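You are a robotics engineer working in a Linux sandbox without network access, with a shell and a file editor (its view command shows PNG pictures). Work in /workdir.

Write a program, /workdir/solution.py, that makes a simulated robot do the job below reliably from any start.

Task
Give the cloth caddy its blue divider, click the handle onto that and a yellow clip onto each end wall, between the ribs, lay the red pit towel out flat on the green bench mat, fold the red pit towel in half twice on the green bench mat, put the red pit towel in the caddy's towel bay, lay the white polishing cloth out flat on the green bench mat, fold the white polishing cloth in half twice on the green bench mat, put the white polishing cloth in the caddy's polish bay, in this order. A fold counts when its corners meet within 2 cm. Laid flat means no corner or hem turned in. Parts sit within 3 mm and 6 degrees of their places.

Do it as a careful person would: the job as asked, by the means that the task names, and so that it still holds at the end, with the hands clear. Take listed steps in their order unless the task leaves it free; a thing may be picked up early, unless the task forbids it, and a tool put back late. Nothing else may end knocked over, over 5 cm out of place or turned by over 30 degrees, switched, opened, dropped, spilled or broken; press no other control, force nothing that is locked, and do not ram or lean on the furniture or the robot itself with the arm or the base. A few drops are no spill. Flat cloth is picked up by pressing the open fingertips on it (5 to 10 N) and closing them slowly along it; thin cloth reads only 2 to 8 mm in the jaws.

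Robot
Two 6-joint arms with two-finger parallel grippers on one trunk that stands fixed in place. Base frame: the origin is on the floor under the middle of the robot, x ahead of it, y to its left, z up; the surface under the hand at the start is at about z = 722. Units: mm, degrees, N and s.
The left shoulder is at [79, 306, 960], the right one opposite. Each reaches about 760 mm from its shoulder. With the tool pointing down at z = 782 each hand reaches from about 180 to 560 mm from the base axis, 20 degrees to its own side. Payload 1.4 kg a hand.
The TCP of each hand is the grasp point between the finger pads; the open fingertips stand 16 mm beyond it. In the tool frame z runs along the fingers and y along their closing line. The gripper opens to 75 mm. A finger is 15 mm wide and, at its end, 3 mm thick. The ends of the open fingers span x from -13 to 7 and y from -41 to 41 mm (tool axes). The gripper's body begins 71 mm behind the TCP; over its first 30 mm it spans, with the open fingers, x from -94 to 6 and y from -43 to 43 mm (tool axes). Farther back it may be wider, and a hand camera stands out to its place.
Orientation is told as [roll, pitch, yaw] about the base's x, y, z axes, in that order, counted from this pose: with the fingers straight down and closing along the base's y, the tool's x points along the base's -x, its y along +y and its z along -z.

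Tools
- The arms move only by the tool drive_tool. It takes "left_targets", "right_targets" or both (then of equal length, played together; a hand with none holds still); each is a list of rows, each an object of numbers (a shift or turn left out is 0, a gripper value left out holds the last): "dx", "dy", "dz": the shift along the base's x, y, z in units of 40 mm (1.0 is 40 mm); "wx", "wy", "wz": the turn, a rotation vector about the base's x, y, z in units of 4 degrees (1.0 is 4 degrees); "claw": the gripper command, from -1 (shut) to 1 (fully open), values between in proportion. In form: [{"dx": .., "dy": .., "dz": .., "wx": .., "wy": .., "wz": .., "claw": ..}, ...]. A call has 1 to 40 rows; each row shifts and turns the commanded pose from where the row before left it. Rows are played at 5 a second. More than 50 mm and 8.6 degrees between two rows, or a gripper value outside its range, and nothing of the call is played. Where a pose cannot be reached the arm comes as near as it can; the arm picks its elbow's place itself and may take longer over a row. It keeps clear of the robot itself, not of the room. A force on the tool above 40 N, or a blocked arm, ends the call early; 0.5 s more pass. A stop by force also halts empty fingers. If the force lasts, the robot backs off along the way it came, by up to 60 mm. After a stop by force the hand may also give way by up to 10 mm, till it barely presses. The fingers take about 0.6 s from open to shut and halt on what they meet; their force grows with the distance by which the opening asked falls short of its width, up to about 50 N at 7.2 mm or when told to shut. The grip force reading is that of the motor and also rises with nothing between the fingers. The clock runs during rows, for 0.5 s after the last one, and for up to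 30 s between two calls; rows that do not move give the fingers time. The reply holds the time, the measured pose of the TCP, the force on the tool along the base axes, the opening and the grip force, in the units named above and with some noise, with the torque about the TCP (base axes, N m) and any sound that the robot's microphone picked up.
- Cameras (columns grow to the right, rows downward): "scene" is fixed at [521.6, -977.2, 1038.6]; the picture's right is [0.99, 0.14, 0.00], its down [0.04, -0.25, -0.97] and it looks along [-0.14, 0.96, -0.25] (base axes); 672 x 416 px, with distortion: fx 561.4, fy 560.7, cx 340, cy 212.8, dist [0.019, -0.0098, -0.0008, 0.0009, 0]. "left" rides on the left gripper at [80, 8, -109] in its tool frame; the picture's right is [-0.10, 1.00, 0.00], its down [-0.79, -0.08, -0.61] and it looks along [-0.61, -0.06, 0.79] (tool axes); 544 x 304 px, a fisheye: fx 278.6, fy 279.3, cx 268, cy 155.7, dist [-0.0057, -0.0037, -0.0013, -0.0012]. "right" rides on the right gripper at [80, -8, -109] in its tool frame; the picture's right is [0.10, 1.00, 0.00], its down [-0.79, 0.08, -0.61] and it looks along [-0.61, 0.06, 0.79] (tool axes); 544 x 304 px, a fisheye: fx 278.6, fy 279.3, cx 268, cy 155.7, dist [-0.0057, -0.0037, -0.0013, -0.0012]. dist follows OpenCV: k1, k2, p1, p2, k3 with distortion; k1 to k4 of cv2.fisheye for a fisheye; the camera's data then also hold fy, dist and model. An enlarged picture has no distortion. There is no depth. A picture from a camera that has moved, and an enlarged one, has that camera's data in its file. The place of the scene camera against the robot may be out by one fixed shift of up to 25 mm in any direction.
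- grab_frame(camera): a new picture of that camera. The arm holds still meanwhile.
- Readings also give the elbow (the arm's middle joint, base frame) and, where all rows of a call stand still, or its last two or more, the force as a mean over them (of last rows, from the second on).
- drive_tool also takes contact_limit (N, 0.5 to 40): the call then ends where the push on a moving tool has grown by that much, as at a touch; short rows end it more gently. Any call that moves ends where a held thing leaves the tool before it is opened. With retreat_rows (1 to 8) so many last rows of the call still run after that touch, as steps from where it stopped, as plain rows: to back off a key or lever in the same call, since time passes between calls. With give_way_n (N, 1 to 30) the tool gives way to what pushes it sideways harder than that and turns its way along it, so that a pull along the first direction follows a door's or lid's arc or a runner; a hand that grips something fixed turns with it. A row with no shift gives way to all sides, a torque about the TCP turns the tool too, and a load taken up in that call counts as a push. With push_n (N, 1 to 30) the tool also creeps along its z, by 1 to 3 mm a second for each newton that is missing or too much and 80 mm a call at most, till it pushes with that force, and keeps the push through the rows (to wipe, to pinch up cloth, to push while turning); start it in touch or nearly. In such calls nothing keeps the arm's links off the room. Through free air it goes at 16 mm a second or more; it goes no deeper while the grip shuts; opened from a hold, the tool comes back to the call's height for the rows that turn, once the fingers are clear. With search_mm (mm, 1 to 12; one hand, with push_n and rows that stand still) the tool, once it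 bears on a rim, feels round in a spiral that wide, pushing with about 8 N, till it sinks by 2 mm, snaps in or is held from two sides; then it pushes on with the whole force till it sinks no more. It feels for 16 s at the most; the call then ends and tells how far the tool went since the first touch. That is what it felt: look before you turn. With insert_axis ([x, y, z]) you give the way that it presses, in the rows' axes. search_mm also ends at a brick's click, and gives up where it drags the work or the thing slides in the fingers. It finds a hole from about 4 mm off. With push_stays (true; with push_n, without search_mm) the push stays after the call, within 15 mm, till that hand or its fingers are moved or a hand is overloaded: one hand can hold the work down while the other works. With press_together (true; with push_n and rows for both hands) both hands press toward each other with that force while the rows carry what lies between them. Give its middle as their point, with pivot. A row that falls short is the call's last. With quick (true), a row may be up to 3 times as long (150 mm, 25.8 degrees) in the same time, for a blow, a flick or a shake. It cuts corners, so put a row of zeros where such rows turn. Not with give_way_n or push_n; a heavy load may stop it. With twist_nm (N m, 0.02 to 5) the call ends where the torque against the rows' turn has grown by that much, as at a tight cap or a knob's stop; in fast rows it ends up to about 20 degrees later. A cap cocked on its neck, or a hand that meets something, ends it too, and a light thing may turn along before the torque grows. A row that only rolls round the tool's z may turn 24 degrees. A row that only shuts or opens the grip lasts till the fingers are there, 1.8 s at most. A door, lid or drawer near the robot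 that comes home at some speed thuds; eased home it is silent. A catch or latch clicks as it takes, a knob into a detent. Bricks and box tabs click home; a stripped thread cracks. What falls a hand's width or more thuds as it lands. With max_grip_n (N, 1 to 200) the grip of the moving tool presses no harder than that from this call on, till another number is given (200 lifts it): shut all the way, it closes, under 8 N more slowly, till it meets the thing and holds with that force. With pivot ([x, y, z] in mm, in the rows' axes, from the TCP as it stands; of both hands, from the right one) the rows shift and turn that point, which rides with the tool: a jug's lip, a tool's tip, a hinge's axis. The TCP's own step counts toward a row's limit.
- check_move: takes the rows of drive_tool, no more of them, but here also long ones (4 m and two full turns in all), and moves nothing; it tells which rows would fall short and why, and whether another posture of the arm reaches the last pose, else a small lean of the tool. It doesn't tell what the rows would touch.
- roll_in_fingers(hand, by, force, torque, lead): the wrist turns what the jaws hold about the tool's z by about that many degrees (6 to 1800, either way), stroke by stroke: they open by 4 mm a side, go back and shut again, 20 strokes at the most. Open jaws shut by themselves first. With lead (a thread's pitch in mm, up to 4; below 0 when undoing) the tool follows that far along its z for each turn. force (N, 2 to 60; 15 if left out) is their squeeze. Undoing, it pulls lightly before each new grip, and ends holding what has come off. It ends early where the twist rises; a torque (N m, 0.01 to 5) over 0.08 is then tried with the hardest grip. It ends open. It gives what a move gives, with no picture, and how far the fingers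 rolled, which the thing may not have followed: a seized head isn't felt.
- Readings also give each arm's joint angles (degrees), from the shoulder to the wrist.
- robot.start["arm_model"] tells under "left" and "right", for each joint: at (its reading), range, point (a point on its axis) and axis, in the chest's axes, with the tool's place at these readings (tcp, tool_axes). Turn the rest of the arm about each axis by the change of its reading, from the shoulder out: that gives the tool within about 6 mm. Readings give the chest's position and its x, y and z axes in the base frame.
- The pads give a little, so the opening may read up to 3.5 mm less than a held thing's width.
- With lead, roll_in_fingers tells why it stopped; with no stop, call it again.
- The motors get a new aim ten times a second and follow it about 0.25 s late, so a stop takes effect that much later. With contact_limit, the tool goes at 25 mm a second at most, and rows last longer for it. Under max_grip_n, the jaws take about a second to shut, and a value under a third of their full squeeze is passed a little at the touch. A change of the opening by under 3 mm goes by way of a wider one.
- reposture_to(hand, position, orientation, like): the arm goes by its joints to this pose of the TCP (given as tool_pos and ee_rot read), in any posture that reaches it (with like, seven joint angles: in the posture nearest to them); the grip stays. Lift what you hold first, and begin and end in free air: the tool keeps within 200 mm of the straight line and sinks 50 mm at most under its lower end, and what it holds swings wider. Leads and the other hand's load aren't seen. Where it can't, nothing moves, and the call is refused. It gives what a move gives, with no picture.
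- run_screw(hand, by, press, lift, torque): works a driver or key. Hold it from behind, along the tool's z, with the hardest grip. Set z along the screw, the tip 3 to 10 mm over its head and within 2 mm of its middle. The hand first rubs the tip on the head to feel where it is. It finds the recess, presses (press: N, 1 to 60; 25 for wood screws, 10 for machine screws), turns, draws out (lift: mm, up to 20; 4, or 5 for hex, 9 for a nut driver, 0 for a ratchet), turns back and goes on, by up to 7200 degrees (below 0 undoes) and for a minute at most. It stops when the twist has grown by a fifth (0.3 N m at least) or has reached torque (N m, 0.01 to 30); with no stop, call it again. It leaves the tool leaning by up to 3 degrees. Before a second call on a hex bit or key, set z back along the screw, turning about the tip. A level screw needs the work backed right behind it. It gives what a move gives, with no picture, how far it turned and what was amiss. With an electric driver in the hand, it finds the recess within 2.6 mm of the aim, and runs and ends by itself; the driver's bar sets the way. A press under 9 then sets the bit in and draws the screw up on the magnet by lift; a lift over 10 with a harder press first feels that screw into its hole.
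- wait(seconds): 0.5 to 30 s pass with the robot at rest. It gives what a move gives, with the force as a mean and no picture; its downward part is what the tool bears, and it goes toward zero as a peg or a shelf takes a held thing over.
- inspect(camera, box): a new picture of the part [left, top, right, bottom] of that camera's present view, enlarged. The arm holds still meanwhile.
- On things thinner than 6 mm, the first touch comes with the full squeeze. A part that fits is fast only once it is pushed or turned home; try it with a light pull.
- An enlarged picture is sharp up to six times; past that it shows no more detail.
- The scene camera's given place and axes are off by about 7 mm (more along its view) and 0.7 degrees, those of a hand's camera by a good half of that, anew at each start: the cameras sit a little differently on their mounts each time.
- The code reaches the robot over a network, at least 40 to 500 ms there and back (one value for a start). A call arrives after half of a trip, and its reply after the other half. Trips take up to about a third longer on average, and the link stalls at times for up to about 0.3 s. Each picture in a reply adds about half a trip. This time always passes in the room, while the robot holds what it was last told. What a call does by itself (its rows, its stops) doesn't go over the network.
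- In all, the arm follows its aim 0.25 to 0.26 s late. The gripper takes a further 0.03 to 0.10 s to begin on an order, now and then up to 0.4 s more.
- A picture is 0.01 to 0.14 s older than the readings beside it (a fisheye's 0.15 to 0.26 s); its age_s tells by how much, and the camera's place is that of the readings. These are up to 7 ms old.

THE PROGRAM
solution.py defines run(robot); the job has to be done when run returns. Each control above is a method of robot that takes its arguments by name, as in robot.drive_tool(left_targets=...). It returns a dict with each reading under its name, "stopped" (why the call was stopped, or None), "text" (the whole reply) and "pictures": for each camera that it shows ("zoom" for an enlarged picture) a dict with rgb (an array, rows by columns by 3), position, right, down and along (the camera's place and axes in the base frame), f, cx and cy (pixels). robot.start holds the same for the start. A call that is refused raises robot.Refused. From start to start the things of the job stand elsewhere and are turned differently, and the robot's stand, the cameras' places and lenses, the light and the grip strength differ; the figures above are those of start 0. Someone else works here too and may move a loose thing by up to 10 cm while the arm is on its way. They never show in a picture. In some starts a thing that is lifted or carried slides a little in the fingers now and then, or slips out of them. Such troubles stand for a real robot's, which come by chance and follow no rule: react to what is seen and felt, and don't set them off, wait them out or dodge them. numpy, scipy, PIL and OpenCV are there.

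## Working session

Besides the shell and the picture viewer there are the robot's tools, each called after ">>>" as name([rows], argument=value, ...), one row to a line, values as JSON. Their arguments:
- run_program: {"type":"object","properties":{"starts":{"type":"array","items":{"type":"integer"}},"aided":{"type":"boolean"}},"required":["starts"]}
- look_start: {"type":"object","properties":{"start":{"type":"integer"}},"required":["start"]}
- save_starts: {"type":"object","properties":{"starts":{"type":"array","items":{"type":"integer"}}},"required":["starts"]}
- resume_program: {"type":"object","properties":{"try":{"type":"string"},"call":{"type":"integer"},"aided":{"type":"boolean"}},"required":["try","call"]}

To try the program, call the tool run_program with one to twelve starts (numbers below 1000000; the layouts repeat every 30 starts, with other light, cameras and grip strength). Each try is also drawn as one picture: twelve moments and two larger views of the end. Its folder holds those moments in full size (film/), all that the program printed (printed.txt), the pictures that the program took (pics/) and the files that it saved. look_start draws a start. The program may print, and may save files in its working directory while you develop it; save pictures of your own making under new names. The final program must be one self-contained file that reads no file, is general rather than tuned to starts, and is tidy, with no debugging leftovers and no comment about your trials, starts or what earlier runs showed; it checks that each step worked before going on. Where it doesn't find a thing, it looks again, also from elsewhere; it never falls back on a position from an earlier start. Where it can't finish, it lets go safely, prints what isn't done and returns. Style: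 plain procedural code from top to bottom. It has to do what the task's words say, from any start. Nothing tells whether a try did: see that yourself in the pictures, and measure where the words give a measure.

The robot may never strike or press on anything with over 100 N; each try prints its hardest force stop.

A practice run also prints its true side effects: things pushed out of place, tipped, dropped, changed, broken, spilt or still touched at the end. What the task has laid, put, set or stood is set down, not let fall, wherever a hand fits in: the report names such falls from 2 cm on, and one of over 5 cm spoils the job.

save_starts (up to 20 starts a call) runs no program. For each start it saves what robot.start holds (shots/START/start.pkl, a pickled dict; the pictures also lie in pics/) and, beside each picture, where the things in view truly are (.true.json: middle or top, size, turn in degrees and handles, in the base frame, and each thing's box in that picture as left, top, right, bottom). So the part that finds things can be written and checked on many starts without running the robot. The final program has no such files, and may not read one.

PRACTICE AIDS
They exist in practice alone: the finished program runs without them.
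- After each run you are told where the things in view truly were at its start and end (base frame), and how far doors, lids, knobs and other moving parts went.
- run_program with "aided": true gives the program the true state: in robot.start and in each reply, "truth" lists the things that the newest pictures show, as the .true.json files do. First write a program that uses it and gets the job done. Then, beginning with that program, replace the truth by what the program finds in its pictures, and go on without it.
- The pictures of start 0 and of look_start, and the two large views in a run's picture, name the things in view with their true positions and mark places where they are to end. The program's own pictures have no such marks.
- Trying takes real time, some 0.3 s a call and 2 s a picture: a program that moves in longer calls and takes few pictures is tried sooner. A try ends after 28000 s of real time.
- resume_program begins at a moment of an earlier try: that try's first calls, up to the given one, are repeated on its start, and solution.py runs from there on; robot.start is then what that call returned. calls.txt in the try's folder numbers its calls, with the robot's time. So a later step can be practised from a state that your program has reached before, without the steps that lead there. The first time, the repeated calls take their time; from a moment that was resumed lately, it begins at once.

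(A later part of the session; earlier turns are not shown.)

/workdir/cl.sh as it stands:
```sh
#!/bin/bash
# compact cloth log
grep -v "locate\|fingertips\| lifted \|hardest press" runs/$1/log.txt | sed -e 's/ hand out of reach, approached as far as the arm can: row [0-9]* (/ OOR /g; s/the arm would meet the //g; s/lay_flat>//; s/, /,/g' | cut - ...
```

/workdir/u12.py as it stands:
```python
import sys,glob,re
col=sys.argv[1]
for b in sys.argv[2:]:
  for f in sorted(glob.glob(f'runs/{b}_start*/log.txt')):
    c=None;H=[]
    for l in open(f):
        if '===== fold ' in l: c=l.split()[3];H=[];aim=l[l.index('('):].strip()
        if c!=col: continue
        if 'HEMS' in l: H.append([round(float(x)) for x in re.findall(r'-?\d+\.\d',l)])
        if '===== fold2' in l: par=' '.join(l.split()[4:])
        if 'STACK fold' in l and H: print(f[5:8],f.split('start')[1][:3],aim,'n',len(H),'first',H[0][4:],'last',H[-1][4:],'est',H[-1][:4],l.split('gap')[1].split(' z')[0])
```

>>> run_program(starts=[175,179,183,164,205,198,151,153,157,162,165,169], aided=true)

```text
start 175: the program ran to its end; ended at 417 s after 170 calls; force stops 0; side effects: none; picture: runs/027_start175/film.png
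truly, at the start (base frame, mm): blue divider middle [625.0, -200.0, 757.0], turned -90.0 degrees; carrying handle middle [346.0, -19.0, 736.0], turned -2.0 degrees; yellow label clip middle [412.0, 31.0, 735.0], turned -90.0 degrees; yellow label clip middle [412.0, -45.0, 735.0], turned -90.0 degrees; red pit towel middle [622.0, -510.0, 738.0], its own corners [[530.0, -505.0, 725.0], [543.0, -595.0, 731.0], [728.0, -509.0, 726.0], [676.0, -386.0, 726.0]], 47% lying open; green bench mat top [435.0, -275.0, 724.0], turned -90.0 degrees; caddy's towel bay top [549.0, -7.0, 726.0], turned -90.0 degrees; white polishing cloth middle [358.0, -521.0, 739.0], its own corners [[279.0, -474.0, 723.0], [274.0, -537.0, 733.0], [444.0, -552.0, 723.0], [451.0, -475.0, 735.0]], 25% lying open; caddy's polish bay top [371.0, -7.0, 726.0], turned -90.0 degrees; green club t-shirt middle [418.0, 256.0, 748.0], its own corners (two of the hem, then the upper outer ends) [[524.0, 205.0, 724.0], [429.0, 300.0, 724.0], [426.0, 269.0, 728.0], [461.0, 167.0, 723.0]], the middle of its top edge [352.0, 272.0, 726.0], 22% lying open; folded blue t-shirt middle [688.0, 264.0, 753.0], turned -89.0 degrees; folded blue t-shirt middle [685.0, 267.0, 732.0], turned -91.0 degrees; cloth caddy middle [460.0, -7.0, 744.0], turned -90.0 degrees
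truly, at the end (base frame, mm): blue divider middle [625.0, -200.0, 757.0], turned -90.0 degrees; carrying handle middle [345.0, -19.0, 736.0], turned -2.0 degrees; yellow label clip middle [411.0, 31.0, 735.0], turned -90.0 degrees; yellow label clip middle [411.0, -45.0, 735.0], turned -90.0 degrees; red pit towel middle [404.0, -260.0, 731.0], its own corners [[341.0, -386.0, 727.0], [349.0, -389.0, 733.0], [344.0, -133.0, 732.0], [359.0, -133.0, 727.0]], 51% lying open; green bench mat top [435.0, -275.0, 724.0], turned -90.0 degrees; caddy's towel bay top [548.0, -7.0, 726.0], turned -90.0 degrees; white polishing cloth middle [358.0, -521.0, 739.0], its own corners [[279.0, -474.0, 723.0], [274.0, -537.0, 733.0], [444.0, -552.0, 723.0], [451.0, -475.0, 735.0]], 25% lying open; caddy's polish bay top [370.0, -7.0, 726.0], turned -90.0 degrees; green club t-shirt middle [418.0, 256.0, 748.0], its own corners (two of the hem, then the upper outer ends) [[524.0, 205.0, 724.0], [429.0, 300.0, 724.0], [426.0, 269.0, 728.0], [461.0, 167.0, 723.0]], the middle of its top edge [352.0, 272.0, 726.0], 22% lying open; cloth caddy middle [459.0, -7.0, 744.0], turned -90.0 degrees

start 179: the program ran to its end; ended at 476 s after 177 calls; force stops 2, the hardest at 40 N; side effects: none; picture: runs/027_start179/film.png
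truly, at the start (base frame, mm): blue divider middle [675.0, -150.0, 757.0], turned -90.0 degrees; carrying handle middle [372.0, 44.0, 736.0], turned -93.0 degrees; yellow label clip middle [462.0, 81.0, 735.0], turned -90.0 degrees; yellow label clip middle [462.0, 5.0, 735.0], turned -90.0 degrees; red pit towel middle [635.0, -517.0, 739.0], its own corners [[559.0, -485.0, 725.0], [549.0, -585.0, 730.0], [740.0, -541.0, 725.0], [686.0, -377.0, 727.0]], 46% lying open; green bench mat top [485.0, -225.0, 724.0], turned -90.0 degrees; caddy's towel bay top [599.0, 43.0, 726.0], turned -90.0 degrees; white polishing cloth middle [416.0, -490.0, 740.0], its own corners [[330.0, -437.0, 746.0], [343.0, -491.0, 742.0], [487.0, -530.0, 723.0], [467.0, -404.0, 723.0]], 25% lying open; caddy's polish bay top [421.0, 43.0, 726.0], turned -90.0 degrees; green club t-shirt middle [468.0, 306.0, 748.0], its own corners (two of the hem, then the upper outer ends) [[574.0, 255.0, 724.0], [479.0, 350.0, 724.0], [476.0, 319.0, 728.0], [511.0, 217.0, 723.0]], the middle of its top edge [402.0, 322.0, 726.0], 22% lying open; folded blue t-shirt middle [738.0, 314.0, 753.0], turned -89.0 degrees; folded blue t-shirt middle [735.0, 317.0, 732.0], turned -91.0 degrees; cloth caddy middle [510.0, 43.0, 744.0], turned -90.0 degrees
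truly, at the end (base frame, mm): blue divider middle [675.0, -150.0, 757.0], turned -90.0 degrees; carrying handle middle [359.0, 44.0, 736.0], turned -85.0 degrees; yellow label clip middle [462.0, 81.0, 735.0], turned -90.0 degrees; yellow label clip middle [462.0, 5.0, 735.0], turned -90.0 degrees; red pit towel middle [460.0, -208.0, 730.0], its own corners [[325.0, -320.0, 731.0], [511.0, -336.0, 738.0], [552.0, -87.0, 738.0], [375.0, -68.0, 727.0]], 80% lying open; green bench mat top [485.0, -225.0, 724.0], turned -90.0 degrees; caddy's towel bay top [599.0, 43.0, 726.0], turned -90.0 degrees; white polishing cloth middle [416.0, -490.0, 740.0], its own corners [[330.0, -437.0, 746.0], [343.0, -491.0, 742.0], [487.0, -530.0, 723.0], [467.0, -404.0, 723.0]], 25% lying open; caddy's polish bay top [421.0, 43.0, 726.0], turned -90.0 degrees; green club t-shirt middle [468.0, 306.0, 748.0], its own corners (two of the hem, then the upper outer ends) [[574.0, 255.0, 724.0], [479.0, 350.0, 724.0], [476.0, 319.0, 728.0], [511.0, 217.0, 723.0]], the middle of its top edge [402.0, 322.0, 726.0], 22% lying open; cloth caddy middle [510.0, 43.0, 744.0], turned -90.0 degrees

start 183: the program ran to its end; ended at 544 s after 205 calls; force stops 0; side effects: none; picture: runs/027_start183/film.png
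truly, at the start (base frame, mm): blue divider middle [575.0, -150.0, 757.0], turned -90.0 degrees; carrying handle middle [285.0, 43.0, 736.0], turned -90.0 degrees; yellow label clip middle [362.0, 81.0, 735.0], turned -90.0 degrees; yellow label clip middle [377.0, -8.0, 735.0], turned -49.0 degrees; red pit towel middle [543.0, -477.0, 737.0], its own corners [[452.0, -440.0, 725.0], [441.0, -527.0, 730.0], [644.0, -511.0, 725.0], [623.0, -349.0, 727.0]], 52% lying open; green bench mat top [385.0, -225.0, 724.0], turned -90.0 degrees; caddy's towel bay top [499.0, 43.0, 726.0], turned -90.0 degrees; white polishing cloth middle [321.0, -480.0, 740.0], its own corners [[242.0, -424.0, 723.0], [245.0, -488.0, 739.0], [408.0, -521.0, 723.0], [393.0, -417.0, 741.0]], 27% lying open; caddy's polish bay top [321.0, 43.0, 726.0], turned -90.0 degrees; cloth caddy middle [410.0, 43.0, 744.0], turned -90.0 degrees; green club t-shirt middle [367.0, 307.0, 748.0], its own corners (two of the hem, then the upper outer ends) [[474.0, 255.0, 724.0], [379.0, 350.0, 724.0], [376.0, 319.0, 728.0], [411.0, 218.0, 723.0]], the middle of its top edge [301.0, 322.0, 726.0], 22% lying open
truly, at the end (base frame, mm): blue divider middle [575.0, -150.0, 757.0], turned -90.0 degrees; carrying handle middle [286.0, 41.0, 736.0], turned -91.0 degrees; yellow label clip middle [364.0, 78.0, 735.0], turned -91.0 degrees; yellow label clip middle [377.0, -12.0, 735.0], turned -49.0 degrees; red pit towel middle [508.0, 36.0, 740.0], its own corners [[441.0, -18.0, 744.0], [441.0, -1.0, 754.0], [440.0, -13.0, 729.0], [450.0, -43.0, 730.0]], 28% lying open; green bench mat top [385.0, -225.0, 724.0], turned -90.0 degrees; caddy's towel bay top [500.0, 38.0, 726.0], turned -91.0 degrees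; white polishing cloth middle [321.0, -480.0, 740.0], its own corners [[242.0, -424.0, 723.0], [245.0, -488.0, 739.0], [408.0, -521.0, 723.0], [392.0, -416.0, 742.0]], 27% lying open; caddy's polish bay top [322.0, 40.0, 726.0], turned -91.0 degrees; cloth caddy middle [411.0, 39.0, 744.0], turned -91.0 degrees; green club t-shirt middle [367.0, 307.0, 748.0], its own corners (two of the hem, then the upper outer ends) [[474.0, 255.0, 724.0], [379.0, 350.0, 724.0], [376.0, 319.0, 728.0], [411.0, 218.0, 723.0]], the middle of its top edge [301.0, 322.0, 726.0], 22% lying open; folded blue t-shirt middle [638.0, 314.0, 753.0], turned -89.0 degrees; folded blue t-shirt middle [635.0, 318.0, 732.0], turned -91.0 degrees

start 164: the program ran to its end; ended at 452 s after 196 calls; force stops 1, the hardest at 40 N; side effects: none; picture: runs/027_start164/film.png
truly, at the start (base frame, mm): blue divider middle [625.0, -100.0, 757.0], turned -90.0 degrees; carrying handle middle [335.0, 93.0, 736.0], turned -90.0 degrees; yellow label clip middle [412.0, 131.0, 735.0], turned -90.0 degrees; yellow label clip middle [396.0, 36.0, 735.0], turned 2.0 degrees; red pit towel middle [610.0, -399.0, 737.0], its own corners [[536.0, -375.0, 725.0], [523.0, -470.0, 729.0], [716.0, -494.0, 727.0], [666.0, -251.0, 726.0]], 52% lying open; green bench mat top [435.0, -175.0, 724.0], turned -90.0 degrees; caddy's towel bay top [549.0, 93.0, 726.0], turned -90.0 degrees; white polishing cloth middle [406.0, -437.0, 739.0], its own corners [[327.0, -379.0, 734.0], [327.0, -439.0, 739.0], [478.0, -480.0, 723.0], [459.0, -360.0, 723.0]], 24% lying open; caddy's polish bay top [371.0, 93.0, 726.0], turned -90.0 degrees; green club t-shirt middle [418.0, 356.0, 748.0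], its own corners (two of the hem, then the upper outer ends) [[524.0, 305.0, 724.0], [429.0, 400.0, 724.0], [426.0, 369.0, 728.0], [461.0, 267.0, 723.0]], the middle of its top edge [352.0, 372.0, 726.0], 22% lying open; folded blue t-shirt middle [688.0, 364.0, 753.0], turned -89.0 degrees; folded blue t-shirt middle [685.0, 367.0, 732.0], turned -91.0 degrees; cloth caddy middle [460.0, 93.0, 744.0], turned -90.0 degrees
truly, at the end (base frame, mm): blue divider middle [625.0, -100.0, 757.0], turned -90.0 degrees; carrying handle middle [335.0, 93.0, 736.0], turned -90.0 degrees; yellow label clip middle [412.0, 131.0, 735.0], turned -90.0 degrees; yellow label clip middle [396.0, 36.0, 735.0], turned 2.0 degrees; red pit towel middle [395.0, -223.0, 738.0], its own corners [[341.0, -305.0, 727.0], [335.0, -255.0, 760.0], [342.0, -271.0, 768.0], [348.0, -264.0, 732.0]], 28% lying open; green bench mat top [435.0, -175.0, 724.0], turned -90.0 degrees; caddy's towel bay top [549.0, 93.0, 726.0], turned -90.0 degrees; white polishing cloth middle [406.0, -437.0, 739.0], its own corners [[327.0, -379.0, 734.0], [327.0, -439.0, 739.0], [478.0, -480.0, 723.0], [459.0, -360.0, 723.0]], 24% lying open; caddy's polish bay top [371.0, 93.0, 726.0], turned -90.0 degrees; green club t-shirt middle [418.0, 356.0, 748.0], its own corners (two of the hem, then the upper outer ends) [[524.0, 305.0, 724.0], [429.0, 400.0, 724.0], [426.0, 369.0, 728.0], [461.0, 267.0, 723.0]], the middle of its top edge [352.0, 372.0, 726.0], 22% lying open; cloth caddy middle [460.0, 93.0, 744.0], turned -90.0 degrees

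start 205: the program ran to its end; ended at 463 s after 186 calls; force stops 0; side effects: none; picture: runs/027_start205/film.png
truly, at the start (base frame, mm): blue divider middle [625.0, -200.0, 757.0], turned -90.0 degrees; carrying handle middle [346.0, -19.0, 736.0], turned -2.0 degrees; yellow label clip middle [412.0, 31.0, 735.0], turned -90.0 degrees; yellow label clip middle [412.0, -45.0, 735.0], turned -90.0 degrees; red pit towel middle [623.0, -510.0, 738.0], its own corners [[530.0, -505.0, 725.0], [543.0, -595.0, 731.0], [728.0, -508.0, 726.0], [676.0, -386.0, 726.0]], 47% lying open; green bench mat top [435.0, -275.0, 724.0], turned -90.0 degrees; caddy's towel bay top [549.0, -7.0, 726.0], turned -90.0 degrees; white polishing cloth middle [359.0, -521.0, 739.0], its own corners [[279.0, -474.0, 723.0], [274.0, -536.0, 733.0], [444.0, -551.0, 723.0], [451.0, -475.0, 735.0]], 25% lying open; caddy's polish bay top [371.0, -7.0, 726.0], turned -90.0 degrees; green club t-shirt middle [417.0, 257.0, 748.0], its own corners (two of the hem, then the upper outer ends) [[524.0, 205.0, 724.0], [429.0, 300.0, 724.0], [426.0, 269.0, 728.0], [461.0, 168.0, 723.0]], the middle of its top edge [351.0, 272.0, 726.0], 22% lying open; folded blue t-shirt middle [688.0, 264.0, 753.0], turned -89.0 degrees; folded blue t-shirt middle [685.0, 268.0, 732.0], turned -91.0 degrees; cloth caddy middle [460.0, -7.0, 744.0], turned -90.0 degrees
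truly, at the end (base frame, mm): blue divider middle [625.0, -200.0, 757.0], turned -90.0 degrees; carrying handle middle [346.0, -22.0, 736.0], turned -3.0 degrees; yellow label clip middle [413.0, 27.0, 735.0], turned -91.0 degrees; yellow label clip middle [412.0, -49.0, 735.0], turned -91.0 degrees; red pit towel middle [543.0, -5.0, 743.0], its own corners [[500.0, -62.0, 729.0], [482.0, -68.0, 742.0], [478.0, -50.0, 750.0], [480.0, -45.0, 730.0]], 26% lying open; green bench mat top [435.0, -275.0, 724.0], turned -90.0 degrees; caddy's towel bay top [549.0, -13.0, 726.0], turned -91.0 degrees; white polishing cloth middle [359.0, -521.0, 739.0], its own corners [[279.0, -474.0, 723.0], [274.0, -536.0, 733.0], [444.0, -551.0, 723.0], [451.0, -475.0, 735.0]], 25% lying open; caddy's polish bay top [371.0, -10.0, 726.0], turned -91.0 degrees; cloth caddy middle [460.0, -12.0, 744.0], turned -91.0 degrees; green club t-shirt middle [417.0, 257.0, 748.0], its own corners (two of the hem, then the upper outer ends) [[524.0, 205.0, 724.0], [429.0, 300.0, 724.0], [426.0, 269.0, 728.0], [461.0, 168.0, 723.0]], the middle of its top edge [351.0, 272.0, 726.0], 22% lying open; folded blue t-shirt middle [688.0, 264.0, 753.0], turned -89.0 degrees; folded blue t-shirt middle [685.0, 268.0, 732.0], turned -91.0 degrees

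start 198: the program ran to its end; ended at 176 s after 78 calls; force stops 0; side effects: pit towel is still touched; picture: runs/027_start198/film.png
truly, at the start (base frame, mm): blue divider middle [575.0, -100.0, 757.0], turned -90.0 degrees; carrying handle middle [285.0, 93.0, 736.0], turned -90.0 degrees; yellow label clip middle [362.0, 131.0, 735.0], turned -90.0 degrees; yellow label clip middle [362.0, 55.0, 735.0], turned -90.0 degrees; red pit towel middle [618.0, -464.0, 739.0], its own corners [[551.0, -411.0, 725.0], [516.0, -502.0, 727.0], [718.0, -496.0, 726.0], [689.0, -332.0, 726.0]], 48% lying open; green bench mat top [385.0, -175.0, 724.0], turned -90.0 degrees; caddy's towel bay top [499.0, 93.0, 726.0], turned -90.0 degrees; white polishing cloth middle [303.0, -451.0, 738.0], its own corners [[233.0, -398.0, 726.0], [237.0, -466.0, 744.0], [375.0, -479.0, 723.0], [357.0, -363.0, 723.0]], 25% lying open; caddy's polish bay top [321.0, 93.0, 726.0], turned -90.0 degrees; cloth caddy middle [410.0, 93.0, 744.0], turned -90.0 degrees; green club t-shirt middle [367.0, 357.0, 748.0], its own corners (two of the hem, then the upper outer ends) [[474.0, 305.0, 724.0], [379.0, 400.0, 724.0], [376.0, 369.0, 728.0], [411.0, 268.0, 723.0]], the middle of its top edge [301.0, 372.0, 726.0], 22% lying open
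truly, at the end (base frame, mm): blue divider middle [575.0, -100.0, 757.0], turned -90.0 degrees; carrying handle middle [285.0, 93.0, 736.0], turned -90.0 degrees; yellow label clip middle [355.0, 141.0, 735.0], turned -107.0 degrees; yellow label clip middle [362.0, 55.0, 735.0], turned -90.0 degrees; red pit towel middle [280.0, 317.0, 804.0], its own corners [[289.0, 412.0, 845.0], [258.0, 229.0, 725.0], [248.0, 227.0, 730.0], [251.0, 424.0, 853.0]], 22% lying open; green bench mat top [385.0, -175.0, 724.0], turned -90.0 degrees; caddy's towel bay top [499.0, 93.0, 726.0], turned -90.0 degrees; white polishing cloth middle [303.0, -451.0, 738.0], its own corners [[233.0, -398.0, 726.0], [237.0, -466.0, 744.0], [375.0, -479.0, 723.0], [357.0, -363.0, 723.0]], 25% lying open; caddy's polish bay top [321.0, 93.0, 726.0], turned -90.0 degrees; green club t-shirt middle [367.0, 357.0, 748.0], its own corners (two of the hem, then the upper outer ends) [[474.0, 305.0, 724.0], [379.0, 400.0, 724.0], [376.0, 369.0, 728.0], [411.0, 268.0, 723.0]], the middle of its top edge [301.0, 372.0, 726.0], 22% lying open; cloth caddy middle [410.0, 93.0, 744.0], turned -90.0 degrees; folded blue t-shirt middle [638.0, 364.0, 753.0], turned -89.0 degrees; folded blue t-shirt middle [635.0, 368.0, 732.0], turned -91.0 degrees

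start 151: the program ran to its end; ended at 390 s after 146 calls; force stops 0; side effects: none; picture: runs/027_start151/film.png
truly, at the start (base frame, mm): blue divider middle [575.0, -150.0, 757.0], turned -90.0 degrees; carrying handle middle [285.0, 43.0, 736.0], turned -90.0 degrees; yellow label clip middle [347.0, 64.0, 735.0], turned 147.0 degrees; yellow label clip middle [362.0, 5.0, 735.0], turned -90.0 degrees; red pit towel middle [607.0, -461.0, 740.0], its own corners [[580.0, -412.0, 726.0], [517.0, -519.0, 725.0], [729.0, -518.0, 727.0], [652.0, -340.0, 726.0]], 44% lying open; green bench mat top [385.0, -225.0, 724.0], turned -90.0 degrees; caddy's towel bay top [499.0, 43.0, 726.0], turned -90.0 degrees; white polishing cloth middle [372.0, -488.0, 737.0], its own corners [[312.0, -423.0, 723.0], [294.0, -476.0, 736.0], [440.0, -542.0, 723.0], [450.0, -437.0, 723.0]], 26% lying open; caddy's polish bay top [321.0, 43.0, 726.0], turned -90.0 degrees; cloth caddy middle [410.0, 43.0, 744.0], turned -90.0 degrees; green club t-shirt middle [368.0, 306.0, 748.0], its own corners (two of the hem, then the upper outer ends) [[474.0, 255.0, 724.0], [379.0, 350.0, 724.0], [376.0, 319.0, 728.0], [411.0, 217.0, 723.0]], the middle of its top edge [302.0, 322.0, 726.0], 22% lying open
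truly, at the end (base frame, mm): blue divider middle [575.0, -150.0, 757.0], turned -90.0 degrees; carrying handle middle [284.0, 90.0, 736.0], turned -85.0 degrees; yellow label clip middle [344.0, 117.0, 735.0], turned 153.0 degrees; yellow label clip middle [364.0, 60.0, 735.0], turned -85.0 degrees; red pit towel middle [607.0, -461.0, 740.0], its own corners [[580.0, -412.0, 726.0], [517.0, -519.0, 725.0], [729.0, -518.0, 727.0], [652.0, -340.0, 726.0]], 44% lying open; green bench mat top [385.0, -225.0, 724.0], turned -90.0 degrees; caddy's towel bay top [497.0, 111.0, 726.0], turned -85.0 degrees; white polishing cloth middle [410.0, -252.0, 732.0], its own corners [[340.0, -269.0, 730.0], [349.0, -295.0, 745.0], [336.0, -297.0, 730.0], [349.0, -317.0, 725.0]], 25% lying open; caddy's polish bay top [319.0, 95.0, 726.0], turned -85.0 degrees; green club t-shirt middle [368.0, 307.0, 748.0], its own corners (two of the hem, then the upper outer ends) [[474.0, 255.0, 724.0], [379.0, 350.0, 724.0], [376.0, 319.0, 728.0], [411.0, 218.0, 723.0]], the middle of its top edge [302.0, 322.0, 726.0], 21% lying open; cloth caddy middle [408.0, 103.0, 744.0], turned -85.0 degrees; folded blue t-shirt middle [638.0, 314.0, 753.0], turned -89.0 degrees; folded blue t-shirt middle [635.0, 317.0, 732.0], turned -91.0 degrees

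start 153: the program ran to its end; ended at 527 s after 201 calls; force stops 0; side effects: none; picture: runs/027_start153/film.png
truly, at the start (base frame, mm): blue divider middle [575.0, -150.0, 757.0], turned -90.0 degrees; carrying handle middle [285.0, 43.0, 736.0], turned -90.0 degrees; yellow label clip middle [362.0, 81.0, 735.0], turned -90.0 degrees; yellow label clip middle [377.0, -8.0, 735.0], turned -49.0 degrees; red pit towel middle [543.0, -477.0, 737.0], its own corners [[452.0, -440.0, 725.0], [441.0, -527.0, 730.0], [644.0, -511.0, 725.0], [623.0, -349.0, 727.0]], 52% lying open; green bench mat top [385.0, -225.0, 724.0], turned -90.0 degrees; caddy's towel bay top [499.0, 43.0, 726.0], turned -90.0 degrees; white polishing cloth middle [320.0, -480.0, 740.0], its own corners [[242.0, -424.0, 723.0], [245.0, -488.0, 739.0], [408.0, -521.0, 723.0], [392.0, -417.0, 741.0]], 27% lying open; caddy's polish bay top [321.0, 43.0, 726.0], turned -90.0 degrees; green club t-shirt middle [368.0, 306.0, 748.0], its own corners (two of the hem, then the upper outer ends) [[474.0, 255.0, 724.0], [379.0, 350.0, 724.0], [376.0, 319.0, 728.0], [411.0, 217.0, 723.0]], the middle of its top edge [302.0, 322.0, 726.0], 22% lying open; folded blue t-shirt middle [638.0, 314.0, 753.0], turned -89.0 degrees; folded blue t-shirt middle [635.0, 317.0, 732.0], turned -91.0 degrees; cloth caddy middle [410.0, 43.0, 744.0], turned -90.0 degrees
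truly, at the end (base frame, mm): blue divider middle [575.0, -150.0, 757.0], turned -90.0 degrees; carrying handle middle [285.0, 43.0, 736.0], turned -90.0 degrees; yellow label clip middle [362.0, 81.0, 735.0], turned -90.0 degrees; yellow label clip middle [377.0, -8.0, 735.0], turned -49.0 degrees; red pit towel middle [543.0, -477.0, 737.0], its own corners [[452.0, -440.0, 725.0], [441.0, -527.0, 730.0], [644.0, -511.0, 725.0], [623.0, -349.0, 726.0]], 52% lying open; green bench mat top [385.0, -225.0, 724.0], turned -90.0 degrees; caddy's towel bay top [499.0, 43.0, 726.0], turned -90.0 degrees; white polishing cloth middle [404.0, -259.0, 731.0], its own corners [[344.0, -319.0, 734.0], [340.0, -314.0, 729.0], [345.0, -317.0, 739.0], [349.0, -307.0, 734.0]], 24% lying open; caddy's polish bay top [321.0, 43.0, 726.0], turned -90.0 degrees; green club t-shirt middle [368.0, 306.0, 748.0], its own corners (two of the hem, then the upper outer ends) [[474.0, 255.0, 724.0], [379.0, 350.0, 724.0], [376.0, 319.0, 728.0], [411.0, 217.0, 723.0]], the middle of its top edge [302.0, 322.0, 726.0], 22% lying open; cloth caddy middle [410.0, 43.0, 744.0], turned -90.0 degrees; folded blue t-shirt middle [638.0, 314.0, 753.0], turned -89.0 degrees; folded blue t-shirt middle [635.0, 317.0, 732.0], turned -91.0 degrees

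start 157: the program ran to its end; ended at 556 s after 207 calls; force stops 0; side effects: none; picture: runs/027_start157/film.png
truly, at the start (base frame, mm): blue divider middle [575.0, -100.0, 757.0], turned -90.0 degrees; carrying handle middle [288.0, 76.0, 736.0], turned -16.0 degrees; yellow label clip middle [363.0, 91.0, 735.0], turned -122.0 degrees; yellow label clip middle [368.0, 32.0, 735.0], turned -1.0 degrees; red pit towel middle [594.0, -452.0, 738.0], its own corners [[523.0, -432.0, 725.0], [518.0, -535.0, 731.0], [710.0, -531.0, 726.0], [622.0, -299.0, 726.0]], 51% lying open; green bench mat top [385.0, -175.0, 724.0], turned -90.0 degrees; caddy's towel bay top [499.0, 93.0, 726.0], turned -90.0 degrees; white polishing cloth middle [303.0, -438.0, 738.0], its own corners [[223.0, -394.0, 727.0], [225.0, -476.0, 737.0], [374.0, -443.0, 723.0], [337.0, -343.0, 723.0]], 27% lying open; caddy's polish bay top [321.0, 93.0, 726.0], turned -90.0 degrees; green club t-shirt middle [367.0, 357.0, 748.0], its own corners (two of the hem, then the upper outer ends) [[474.0, 305.0, 724.0], [379.0, 400.0, 724.0], [376.0, 369.0, 728.0], [411.0, 268.0, 723.0]], the middle of its top edge [301.0, 372.0, 726.0], 22% lying open; folded blue t-shirt middle [638.0, 364.0, 753.0], turned -89.0 degrees; folded blue t-shirt middle [635.0, 368.0, 732.0], turned -91.0 degrees; cloth caddy middle [410.0, 93.0, 744.0], turned -90.0 degrees
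truly, at the end (base frame, mm): blue divider middle [573.0, -100.0, 757.0], turned -90.0 degrees; carrying handle middle [294.0, 129.0, 736.0], turned 7.0 degrees; yellow label clip middle [357.0, 172.0, 735.0], turned -100.0 degrees; yellow label clip middle [384.0, 120.0, 735.0], turned 22.0 degrees; red pit towel middle [594.0, -452.0, 738.0], its own corners [[523.0, -432.0, 725.0], [518.0, -535.0, 731.0], [710.0, -531.0, 726.0], [622.0, -299.0, 726.0]], 51% lying open; green bench mat top [385.0, -175.0, 724.0], turned -90.0 degrees; caddy's towel bay top [483.0, 224.0, 726.0], turned -69.0 degrees; white polishing cloth middle [490.0, 81.0, 734.0], its own corners [[414.0, 42.0, 723.0], [421.0, 38.0, 730.0], [412.0, 62.0, 723.0], [435.0, 56.0, 731.0]], 22% lying open; caddy's polish bay top [317.0, 159.0, 726.0], turned -69.0 degrees; cloth caddy middle [400.0, 192.0, 744.0], turned -69.0 degrees; green club t-shirt middle [362.0, 367.0, 748.0], its own corners (two of the hem, then the upper outer ends) [[467.0, 319.0, 724.0], [379.0, 403.0, 724.0], [374.0, 375.0, 728.0], [398.0, 305.0, 723.0]], the middle of its top edge [299.0, 374.0, 726.0], 20% lying open; folded blue t-shirt middle [646.0, 404.0, 753.0], turned -110.0 degrees; folded blue t-shirt middle [642.0, 403.0, 732.0], turned -110.0 degrees

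start 162: the program ran to its end; ended at 415 s after 155 calls; force stops 0; side effects: none; picture: runs/027_start162/film.png
truly, at the start (base frame, mm): blue divider middle [575.0, -150.0, 757.0], turned -90.0 degrees; carrying handle middle [285.0, 43.0, 736.0], turned -90.0 degrees; yellow label clip middle [362.0, 81.0, 735.0], turned -90.0 degrees; yellow label clip middle [362.0, 5.0, 735.0], turned -90.0 degrees; red pit towel middle [603.0, -456.0, 738.0], its own corners [[530.0, -423.0, 725.0], [519.0, -536.0, 728.0], [709.0, -473.0, 725.0], [644.0, -312.0, 727.0]], 46% lying open; green bench mat top [385.0, -225.0, 724.0], turned -90.0 degrees; caddy's towel bay top [499.0, 43.0, 726.0], turned -90.0 degrees; white polishing cloth middle [352.0, -498.0, 738.0], its own corners [[276.0, -437.0, 725.0], [278.0, -505.0, 745.0], [427.0, -548.0, 723.0], [407.0, -421.0, 723.0]], 26% lying open; caddy's polish bay top [321.0, 43.0, 726.0], turned -90.0 degrees; green club t-shirt middle [367.0, 307.0, 748.0], its own corners (two of the hem, then the upper outer ends) [[474.0, 255.0, 724.0], [379.0, 350.0, 724.0], [376.0, 319.0, 728.0], [411.0, 218.0, 723.0]], the middle of its top edge [301.0, 322.0, 726.0], 22% lying open; folded blue t-shirt middle [638.0, 314.0, 753.0], turned -89.0 degrees; folded blue t-shirt middle [635.0, 318.0, 732.0], turned -91.0 degrees; cloth caddy middle [410.0, 43.0, 744.0], turned -90.0 degrees
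truly, at the end (base frame, mm): blue divider middle [575.0, -150.0, 757.0], turned -90.0 degrees; carrying handle middle [287.0, 54.0, 736.0], turned -85.0 degrees; yellow label clip middle [360.0, 98.0, 735.0], turned -86.0 degrees; yellow label clip middle [366.0, 22.0, 735.0], turned -85.0 degrees; red pit towel middle [603.0, -456.0, 738.0], its own corners [[530.0, -423.0, 725.0], [519.0, -536.0, 728.0], [709.0, -473.0, 725.0], [644.0, -312.0, 727.0]], 46% lying open; green bench mat top [385.0, -225.0, 724.0], turned -90.0 degrees; caddy's towel bay top [500.0, 71.0, 726.0], turned -85.0 degrees; white polishing cloth middle [422.0, -245.0, 734.0], its own corners [[349.0, -282.0, 725.0], [369.0, -302.0, 730.0], [362.0, -299.0, 727.0], [395.0, -292.0, 725.0]], 23% lying open; caddy's polish bay top [322.0, 57.0, 726.0], turned -85.0 degrees; green club t-shirt middle [367.0, 307.0, 748.0], its own corners (two of the hem, then the upper outer ends) [[474.0, 255.0, 724.0], [379.0, 350.0, 724.0], [376.0, 319.0, 728.0], [411.0, 218.0, 723.0]], the middle of its top edge [301.0, 322.0, 726.0], 22% lying open; cloth caddy middle [411.0, 64.0, 744.0], turned -85.0 degrees; folded blue t-shirt middle [638.0, 314.0, 753.0], turned -89.0 degrees; folded blue t-shirt middle [635.0, 318.0, 732.0], turned -91.0 degrees

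start 165: the program ran to its end; ended at 546 s after 182 calls; force stops 1, the hardest at 40 N; side effects: none; picture: runs/027_start165/film.png
truly, at the start (base frame, mm): blue divider middle [575.0, -150.0, 757.0], turned -90.0 degrees; carrying handle middle [285.0, 43.0, 736.0], turned -90.0 degrees; yellow label clip middle [362.0, 81.0, 735.0], turned -90.0 degrees; yellow label clip middle [362.0, 5.0, 735.0], turned -90.0 degrees; red pit towel middle [612.0, -497.0, 738.0], its own corners [[539.0, -464.0, 725.0], [529.0, -577.0, 728.0], [720.0, -514.0, 725.0], [653.0, -353.0, 727.0]], 47% lying open; green bench mat top [385.0, -225.0, 724.0], turned -90.0 degrees; caddy's towel bay top [499.0, 43.0, 726.0], turned -90.0 degrees; white polishing cloth middle [380.0, -501.0, 741.0], its own corners [[289.0, -447.0, 742.0], [298.0, -520.0, 736.0], [468.0, -539.0, 723.0], [409.0, -410.0, 723.0]], 26% lying open; caddy's polish bay top [321.0, 43.0, 726.0], turned -90.0 degrees; cloth caddy middle [410.0, 43.0, 744.0], turned -90.0 degrees; green club t-shirt middle [367.0, 307.0, 748.0], its own corners (two of the hem, then the upper outer ends) [[474.0, 255.0, 724.0], [379.0, 350.0, 724.0], [376.0, 319.0, 728.0], [411.0, 218.0, 723.0]], the middle of its top edge [301.0, 322.0, 726.0], 22% lying open
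truly, at the end (base frame, mm): blue divider middle [575.0, -150.0, 757.0], turned -90.0 degrees; carrying handle middle [279.0, 102.0, 736.0], turned -71.0 degrees; yellow label clip middle [340.0, 163.0, 735.0], turned -71.0 degrees; yellow label clip middle [364.0, 92.0, 735.0], turned -72.0 degrees; red pit towel middle [612.0, -497.0, 738.0], its own corners [[539.0, -464.0, 725.0], [529.0, -577.0, 728.0], [720.0, -514.0, 725.0], [653.0, -353.0, 727.0]], 47% lying open; green bench mat top [385.0, -225.0, 724.0], turned -90.0 degrees; caddy's towel bay top [482.0, 172.0, 726.0], turned -72.0 degrees; white polishing cloth middle [493.0, 35.0, 731.0], its own corners [[431.0, -26.0, 727.0], [441.0, -43.0, 723.0], [460.0, -20.0, 731.0], [473.0, -14.0, 726.0]], 24% lying open; caddy's polish bay top [313.0, 117.0, 726.0], turned -72.0 degrees; cloth caddy middle [398.0, 145.0, 744.0], turned -72.0 degrees; green club t-shirt middle [362.0, 318.0, 748.0], its own corners (two of the hem, then the upper outer ends) [[467.0, 267.0, 724.0], [379.0, 353.0, 724.0], [373.0, 326.0, 728.0], [398.0, 257.0, 723.0]], the middle of its top edge [298.0, 324.0, 726.0], 20% lying open; folded blue t-shirt middle [645.0, 353.0, 753.0], turned -109.0 degrees; folded blue t-shirt middle [641.0, 352.0, 732.0], turned -109.0 degrees

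start 169: the program ran to its end; ended at 460 s after 164 calls; force stops 0; side effects: none; picture: runs/027_start169/film.png
truly, at the start (base frame, mm): blue divider middle [575.0, -150.0, 757.0], turned -90.0 degrees; carrying handle middle [285.0, 43.0, 736.0], turned -90.0 degrees; yellow label clip middle [362.0, 81.0, 735.0], turned -90.0 degrees; yellow label clip middle [352.0, 15.0, 735.0], turned -179.0 degrees; red pit towel middle [617.0, -459.0, 739.0], its own corners [[546.0, -432.0, 725.0], [532.0, -533.0, 731.0], [720.0, -493.0, 725.0], [665.0, -315.0, 726.0]], 46% lying open; green bench mat top [385.0, -225.0, 724.0], turned -90.0 degrees; caddy's towel bay top [499.0, 43.0, 726.0], turned -90.0 degrees; white polishing cloth middle [390.0, -507.0, 739.0], its own corners [[312.0, -459.0, 741.0], [313.0, -531.0, 739.0], [461.0, -512.0, 723.0], [408.0, -409.0, 723.0]], 24% lying open; caddy's polish bay top [321.0, 43.0, 726.0], turned -90.0 degrees; green club t-shirt middle [367.0, 307.0, 748.0], its own corners (two of the hem, then the upper outer ends) [[474.0, 255.0, 724.0], [379.0, 350.0, 724.0], [376.0, 319.0, 728.0], [411.0, 218.0, 723.0]], the middle of its top edge [301.0, 322.0, 726.0], 22% lying open; folded blue t-shirt middle [638.0, 314.0, 753.0], turned -89.0 degrees; folded blue t-shirt middle [635.0, 318.0, 732.0], turned -91.0 degrees; cloth caddy middle [410.0, 43.0, 744.0], turned -90.0 degrees
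truly, at the end (base frame, mm): blue divider middle [575.0, -150.0, 757.0], turned -90.0 degrees; carrying handle middle [288.0, 97.0, 736.0], turned -79.0 degrees; yellow label clip middle [357.0, 149.0, 735.0], turned -79.0 degrees; yellow label clip middle [359.0, 83.0, 735.0], turned -167.0 degrees; red pit towel middle [617.0, -459.0, 739.0], its own corners [[546.0, -432.0, 725.0], [532.0, -533.0, 731.0], [720.0, -493.0, 725.0], [665.0, -315.0, 726.0]], 46% lying open; green bench mat top [385.0, -225.0, 724.0], turned -90.0 degrees; caddy's towel bay top [498.0, 138.0, 726.0], turned -79.0 degrees; white polishing cloth middle [404.0, -246.0, 733.0], its own corners [[346.0, -309.0, 732.0], [337.0, -301.0, 726.0], [329.0, -299.0, 726.0], [374.0, -300.0, 742.0]], 24% lying open; caddy's polish bay top [324.0, 105.0, 726.0], turned -79.0 degrees; green club t-shirt middle [367.0, 309.0, 748.0], its own corners (two of the hem, then the upper outer ends) [[474.0, 255.0, 724.0], [379.0, 350.0, 724.0], [376.0, 320.0, 728.0], [408.0, 225.0, 723.0]], the middle of its top edge [301.0, 322.0, 726.0], 21% lying open; cloth caddy middle [411.0, 121.0, 744.0], turned -79.0 degrees; folded blue t-shirt middle [645.0, 335.0, 753.0], turned -96.0 degrees; folded blue t-shirt middle [640.0, 330.0, 732.0], turned -97.0 degrees
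```

```bash
cd /workdir; for s in 175 179 183 164 205 198; do echo "=== $s"; grep -E "===== (stow|fold2)|STACK (before|stowed|fold|settled)|PROBE|Error|END" runs/027_start$s/log.txt | cut -c1-120 | head -40; done; python3 u12.py red 027; ./cl.sh 027_start198 220 | tail -22
```

```text
=== 175
67 ===== fold2 149.0 55 [56, 56, 18, 1.8, 8]
74 STACK fold gap 20 (8,-13)(5,0)(-6,1) z [ 3  9  8 20] 0.27
77 ===== stow 169.3 [40, 46, 35, 1.5, 4] 0 0
77 STACK before gap 20 (8,-13)(5,0)(-6,1) z [ 3  9  8 20] 0.27
82 PROBE held [61.0 78.0 81.0 86.0] [43.0 32.0 45.0 41.0] 15.5
88 STACK stowed gap 21 (13,-15)(8,1)(2,3) z [ 3  7  7 17] 0.26
88 ===== stow 193.5 [28, 46, 35, 1, 8] 1 0
88 STACK before gap 21 (13,-15)(8,1)(2,3) z [ 3  7  7 17] 0.26
93 PROBE miss [ 3.0  7.0  7.0 77.0] [81.0 82.0 82.0 27.0] 3.0
98 STACK stowed gap 28 (21,-18)(22,-1)(8,3) z [ 3  3  3 16] 0.27
98 ===== stow 211.6 [28, 46, 35, 1, 4] 2 0
98 STACK before gap 28 (21,-18)(22,-1)(8,3) z [ 3  3  3 16] 0.27
103 PROBE miss [ 3.0  4.0 48.0 83.0] [83.0 90.0 35.0 29.0] 5.8
108 STACK stowed gap 39 (30,-23)(22,1)(10,10) z [ 3  3  6 15] 0.28
108 ===== stow 229.6 [28, 46, 25, 1, 4] 3 0
108 STACK before gap 39 (30,-23)(22,1)(10,10) z [ 3  3  6 15] 0.28
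113 PROBE miss [ 3.0  3.0 50.0 85.0] [77.0 93.0 28.0 35.0] 6.7
118 STACK stowed gap 51 (34,-28)(18,2)(8,16) z [ 3  4  3 26] 0.29
170 ===== fold2 417.0 55 [56, 56, 18, 1.8, 8]
    raise RuntimeError(f"the {cloth['name']} lies out of reach")
RuntimeError: the red pit towel lies out of reach
170 END sim 417.0 real 1169.71 cpu 14.16
=== 179
70 ===== fold2 169.9 55 [56, 56, 18, 1.8, 8]
81 STACK fold gap 19 (13,-11)(6,-3)(-6,-7) z [ 3  9 13 24] 0.27
84 ===== stow 194.9 [40, 46, 35, 1.5, 8] 0 0
84 STACK before gap 19 (13,-11)(6,-3)(-6,-7) z [ 3  9 13 24] 0.27
89 PROBE held [66.0 89.0 93.0 94.0] [51.0 39.0 46.0 39.0] 8.0
95 STACK stowed gap 19 (11,-16)(8,-8)(-6,-12) z [ 3  9 14 22] 0.27
95 ===== stow 220.3 [28, 46, 35, 1.5, 4] 1 0
95 STACK before gap 19 (11,-16)(8,-8)(-6,-12) z [ 3  9 14 22] 0.27
100 PROBE miss [ 3.0 12.0 61.0 80.0] [93.0 87.0 27.0 22.0] 4.7
105 STACK stowed gap 22 (18,-13)(11,-17)(0,-3) z [ 3  6 13 22] 0.26
105 ===== stow 239.0 [28, 56, 25, 1, 8] 2 0
105 STACK before gap 22 (18,-13)(11,-17)(0,-3) z [ 3  6 13 22] 0.26
110 PROBE held [68.0 70.0 77.0 95.0] [31.0 19.0 18.0 35.0] 11.4
116 STACK stowed gap 22 (19,-11)(16,-8)(9,-1) z [ 3  3 10 18] 0.26
116 ===== stow 263.7 [28, 46, 35, 1.5, 4] 3 0
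116 STACK before gap 22 (19,-11)(16,-8)(9,-1) z [ 3  3 10 18] 0.26
121 PROBE miss [ 5.0 69.0 92.0 97.0] [85.0 24.0 37.0 37.0] 8.4
126 STACK stowed gap 30 (25,-14)(14,2)(3,6) z [ 3  3 16 23] 0.26
126 ===== stow 282.7 [28, 46, 25, 1, 8] 4 0
126 STACK before gap 30 (25,-14)(14,2)(3,6) z [ 3  3 16 23] 0.26
131 PROBE miss [ 4.0 64.0 88.0 93.0] [80.0 16.0 28.0 29.0] 8.4
136 STACK stowed gap 22 (-6,-14)(7,4)(-6,8) z [ 3  7 28 31] 0.25
177 END sim 475.4 real 1375.05 cpu 15.13
=== 183
131 ===== fold2 370.2 55 [56, 56, 18, 1.8, 8]
142 STACK fold gap 32 (2,-6)(-13,-3)(-29,1) z [ 3 14 21 28] 0.27
153 ===== stow 412.1 [40, 56, 35, 1, 8] 0 0
153 STACK before gap 28 (19,-12)(5,-6)(-7,-2) z [ 3 11 21 30] 0.28
158 PROBE held [58.0 61.0 86.0 88.0] [46.0 31.0 41.0 43.0] 9.1
164 STACK stowed gap 30 (22,-11)(6,-1)(-6,0) z [ 3  3 18 27] 0.28
164 ===== stow 438.4 [40, 46, 25, 1.5, 8] 1 0
164 STACK before gap 30 (22,-11)(6,-1)(-6,0) z [ 3  3 18 27] 0.28
169 PROBE held [65.0 67.0 91.0 91.0] [43.0 32.0 44.0 40.0] 9.4
175 STACK stowed gap 32 (26,-13)(10,-1)(-4,-3) z [ 3  3 18 26] 0.27
175 ===== stow 463.8 [40, 46, 35, 1, 4] 2 0
175 STACK before gap 32 (26,-13)(10,-1)(-4,-3) z [ 3  3 18 26] 0.27
180 PROBE held [55.0 60.0 86.0 87.0] [48.0 33.0 45.0 41.0] 8.8
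186 STACK stowed gap 35 (27,-15)(11,-5)(-7,-5) z [ 3  3 17 28] 0.28
186 ===== stow 490.3 [28, 46, 25, 1.5, 8] 3 0
186 STACK before gap 35 (27,-15)(11,-5)(-7,-5) z [ 3  3 17 28] 0.28
191 PROBE held [61.0 54.0 90.0 85.0] [32.0 27.0 32.0 25.0] 10.7
197 STACK stowed gap 43 (24,-19)(2,-6)(-16,-3) z [ 3  4 18 29] 0.27
197 ===== stow 516.0 [40, 56, 25, 1, 8] 4 1
197 STACK before gap 43 (24,-19)(2,-6)(-16,-3) z [ 3  4 18 29] 0.27
203 STACK stowed gap 43 (30,-10)(5,-1)(-12,-1) z [ 5  6 20 30] 0.28
205 STACK settled gap 43 (30,-10)(5,-1)(-12,-1) z [ 5  6 20 30] 0.28
205 END sim 543.9 real 1588.1 cpu 19.81
=== 164
65 ===== fold2 143.5 55 [56, 56, 18, 1.3, 8]
76 STACK fold gap 24 (6,-6)(-9,-3)(-18,-9) z [ 3  9 15 27] 0.28
95 ===== stow 196.6 [28, 46, 25, 1, 4] 0 0
95 STACK before gap 27 (26,-7)(9,0)(0,-3) z [ 3  3 13 26] 0.27
100 PROBE held [74.0 63.0 95.0 95.0] [23.0 28.0 28.0 22.0] 10.2
106 STACK stowed gap 19 (11,-10)(6,-2)(-6,-2) z [ 8  3 32 38] 0.26
106 ===== stow 220.2 [40, 46, 35, 1, 8] 1 0
106 STACK before gap 19 (11,-10)(6,-2)(-6,-2) z [ 8  3 32 38] 0.26
111 PROBE held [ 67.0  61.0  94.0 102.0] [42.0 39.0 42.0 36.0] 10.5
117 STACK stowed gap 23 (19,-12)(7,-5)(-4,-8) z [ 4  9 28 37] 0.27
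117 ===== stow 244.1 [40, 56, 35, 1, 4] 2 0
117 STACK before gap 23 (19,-12)(7,-5)(-4,-8) z [ 4  9 28 37] 0.27
122 PROBE held [71.0 80.0 97.0 99.0] [47.0 42.0 44.0 40.0] 9.5
128 STACK stowed gap 63 (56,-28)(38,-22)(27,-21) z [ 3  3 12 24] 0.3
177 ===== fold2 416.2 55 [56, 56, 18, 1.8, 8]
183 STACK fold gap 32 (0,-3)(-17,6)(-30,9) z [ 3 11 17 25] 0.27
186 ===== stow 435.1 [28, 56, 25, 1.5, 4] 0 0
186 STACK before gap 32 (0,-3)(-17,6)(-30,9) z [ 3 11 17 25] 0.27
191 PROBE miss [ 3.0 56.0 90.0 95.0] [105.0  23.0  24.0  26.0] 11.4
196 STACK stowed gap 50 (-41,-7)(-34,-1)(-50,6) z [ 3  8 44 36] 0.28
196 END sim 452.0 real 1218.99 cpu 14.42
=== 205
122 ===== fold2 314.1 55 [56, 56, 18, 1.3, 8]
132 STACK fold gap 19 (5,-9)(7,-4)(-12,-1) z [ 5  9 21 26] 0.27
135 ===== stow 339.1 [40, 56, 25, 1, 8] 0 0
135 STACK before gap 19 (5,-9)(7,-4)(-12,-1) z [ 5  9 21 26] 0.27
140 PROBE held [ 67.0  78.0 102.0  97.0] [39.0 35.0 48.0 44.0] 12.2
146 STACK stowed gap 17 (11,-8)(11,-1)(-4,1) z [ 4  6 21 25] 0.26
146 ===== stow 364.8 [40, 46, 25, 1, 4] 1 0
146 STACK before gap 17 (11,-8)(11,-1)(-4,1) z [ 4  6 21 25] 0.26
151 PROBE held [69.0 83.0 99.0 94.0] [41.0 29.0 38.0 36.0] 8.8
157 STACK stowed gap 18 (11,-14)(12,-8)(-3,-3) z [ 4  7 18 24] 0.27
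157 ===== stow 389.9 [28, 46, 25, 1.5, 4] 2 0
157 STACK before gap 18 (11,-14)(12,-8)(-3,-3) z [ 4  7 18 24] 0.27
162 PROBE miss [ 4.0 56.0 65.0 94.0] [85.0 23.0 21.0 32.0] 8.2
167 STACK stowed gap 14 (-6,-6)(8,-5)(-5,1) z [ 5  9 17 38] 0.26
167 ===== stow 408.2 [28, 46, 35, 1.5, 4] 3 0
167 STACK before gap 14 (-6,-6)(8,-5)(-5,1) z [ 5  9 17 38] 0.26
172 PROBE held [65.0 73.0 85.0 96.0] [29.0 26.0 26.0 35.0] 13.5
178 STACK stowed gap 20 (12,-16)(15,-10)(2,-2) z [ 5  3 15 25] 0.26
178 ===== stow 434.9 [40, 56, 35, 1, 4] 4 1
178 STACK before gap 20 (12,-16)(15,-10)(2,-2) z [ 5  3 15 25] 0.26
184 STACK stowed gap 26 (17,-20)(23,-2)(5,2) z [ 6  5 18 26] 0.26
186 STACK settled gap 26 (17,-20)(23,-2)(5,2) z [ 6  5 18 26] 0.26
186 END sim 462.9 real 1177.83 cpu 17.62
=== 198
    raise RuntimeError(f"the {cloth['name']} was not found")
RuntimeError: the red pit towel was not found
78 END sim 175.7 real 516.95 cpu 8.62
027 164 (-5, -11) n 2 first [-10, -4, -2, -2] last [-9, -14, 7, -10] est [-5, -7, 7, -8]  24 (6,-6)(-9,-3)(-18,-9)
027 164 (-5, -11) n 2 first [14, 6, 9, 7] last [-1, -1, 2, -2] est [-6, -1, 3, -2]  32 (0,-3)(-17,6)(-30,9)
027 175 (-5, -11) n 2 first [-2, 0, -4, 1] last [-2, -1, 13, -10] est [-10, -3, 13, -4]  20 (8,-13)(5,0)(-6,1)
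027 179 (-5, -11) n 3 first [-16, -6, -4, -4] last [-6, -12, 12, -13] est [-4, -5, 10, -6]  19 (13,-11)(6,-3)(-6,-7)
027 183 (-5, -11) n 1 first [-5, -1, 7, -3] last [-5, -1, 7, -3] est [-12, -3, 7, -3]  32 (2,-6)(-13,-3)(-29,1)
027 205 (-5, -11) n 2 first [-3, 0, -4, -1] last [-4, -8, 10, -9] est [-2, -5, 10, -5]  19 (5,-9)(7,-4)(-12,-1)
64 line [0.4 0.4]
65 shut left open 6.9 tilt 12 dir 2 off [21.6 -2.0  6.3] Fz 13.3 21.3
65 shut right open 4.3 tilt 0 dir 2 off [29.7  1.1  5.9] Fz 12.2 25.8
67 placed [([68,122,23],5.5),([64,-110,19],4.4)] own [[-28,139,3],[-43,-117,3],[-49,-118,9],[-29,139,17]]
78 EXC lution.py",line 2607,in run
    try: main(Spy(robot))
         ~~~~^^^^^^^^^^^^
  File "solution.py",line 2730,in main
    trial(TOWEL if START in RED else POLISHER)
    ~~~~~^^^^^^^^^^^^^^^^^^^^^^^^^^^^^^^^^^^^^
  File "solution.py",line 2709,in trial
    shape,gap=fold_twice(cloth,shape);log('GAP',float(gap))
              ~~~~~~~~~~^^^^^^^^^^^^^
  File "solution.py",line 2402,in fold_twice
    strip = square_up(cloth,middle,-away)
  File "solution.py",line 2298,in square_up
    shape = see_cloth(cloth,middle + 30 * ahead,2)
  File "solution.py",line 1556,in see_cloth
    raise RuntimeError(f"the {cloth['name']} was not found")
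RuntimeError: the red pit towel was not found

78 END sim 175.7 real 516.95 cpu 8.62
```

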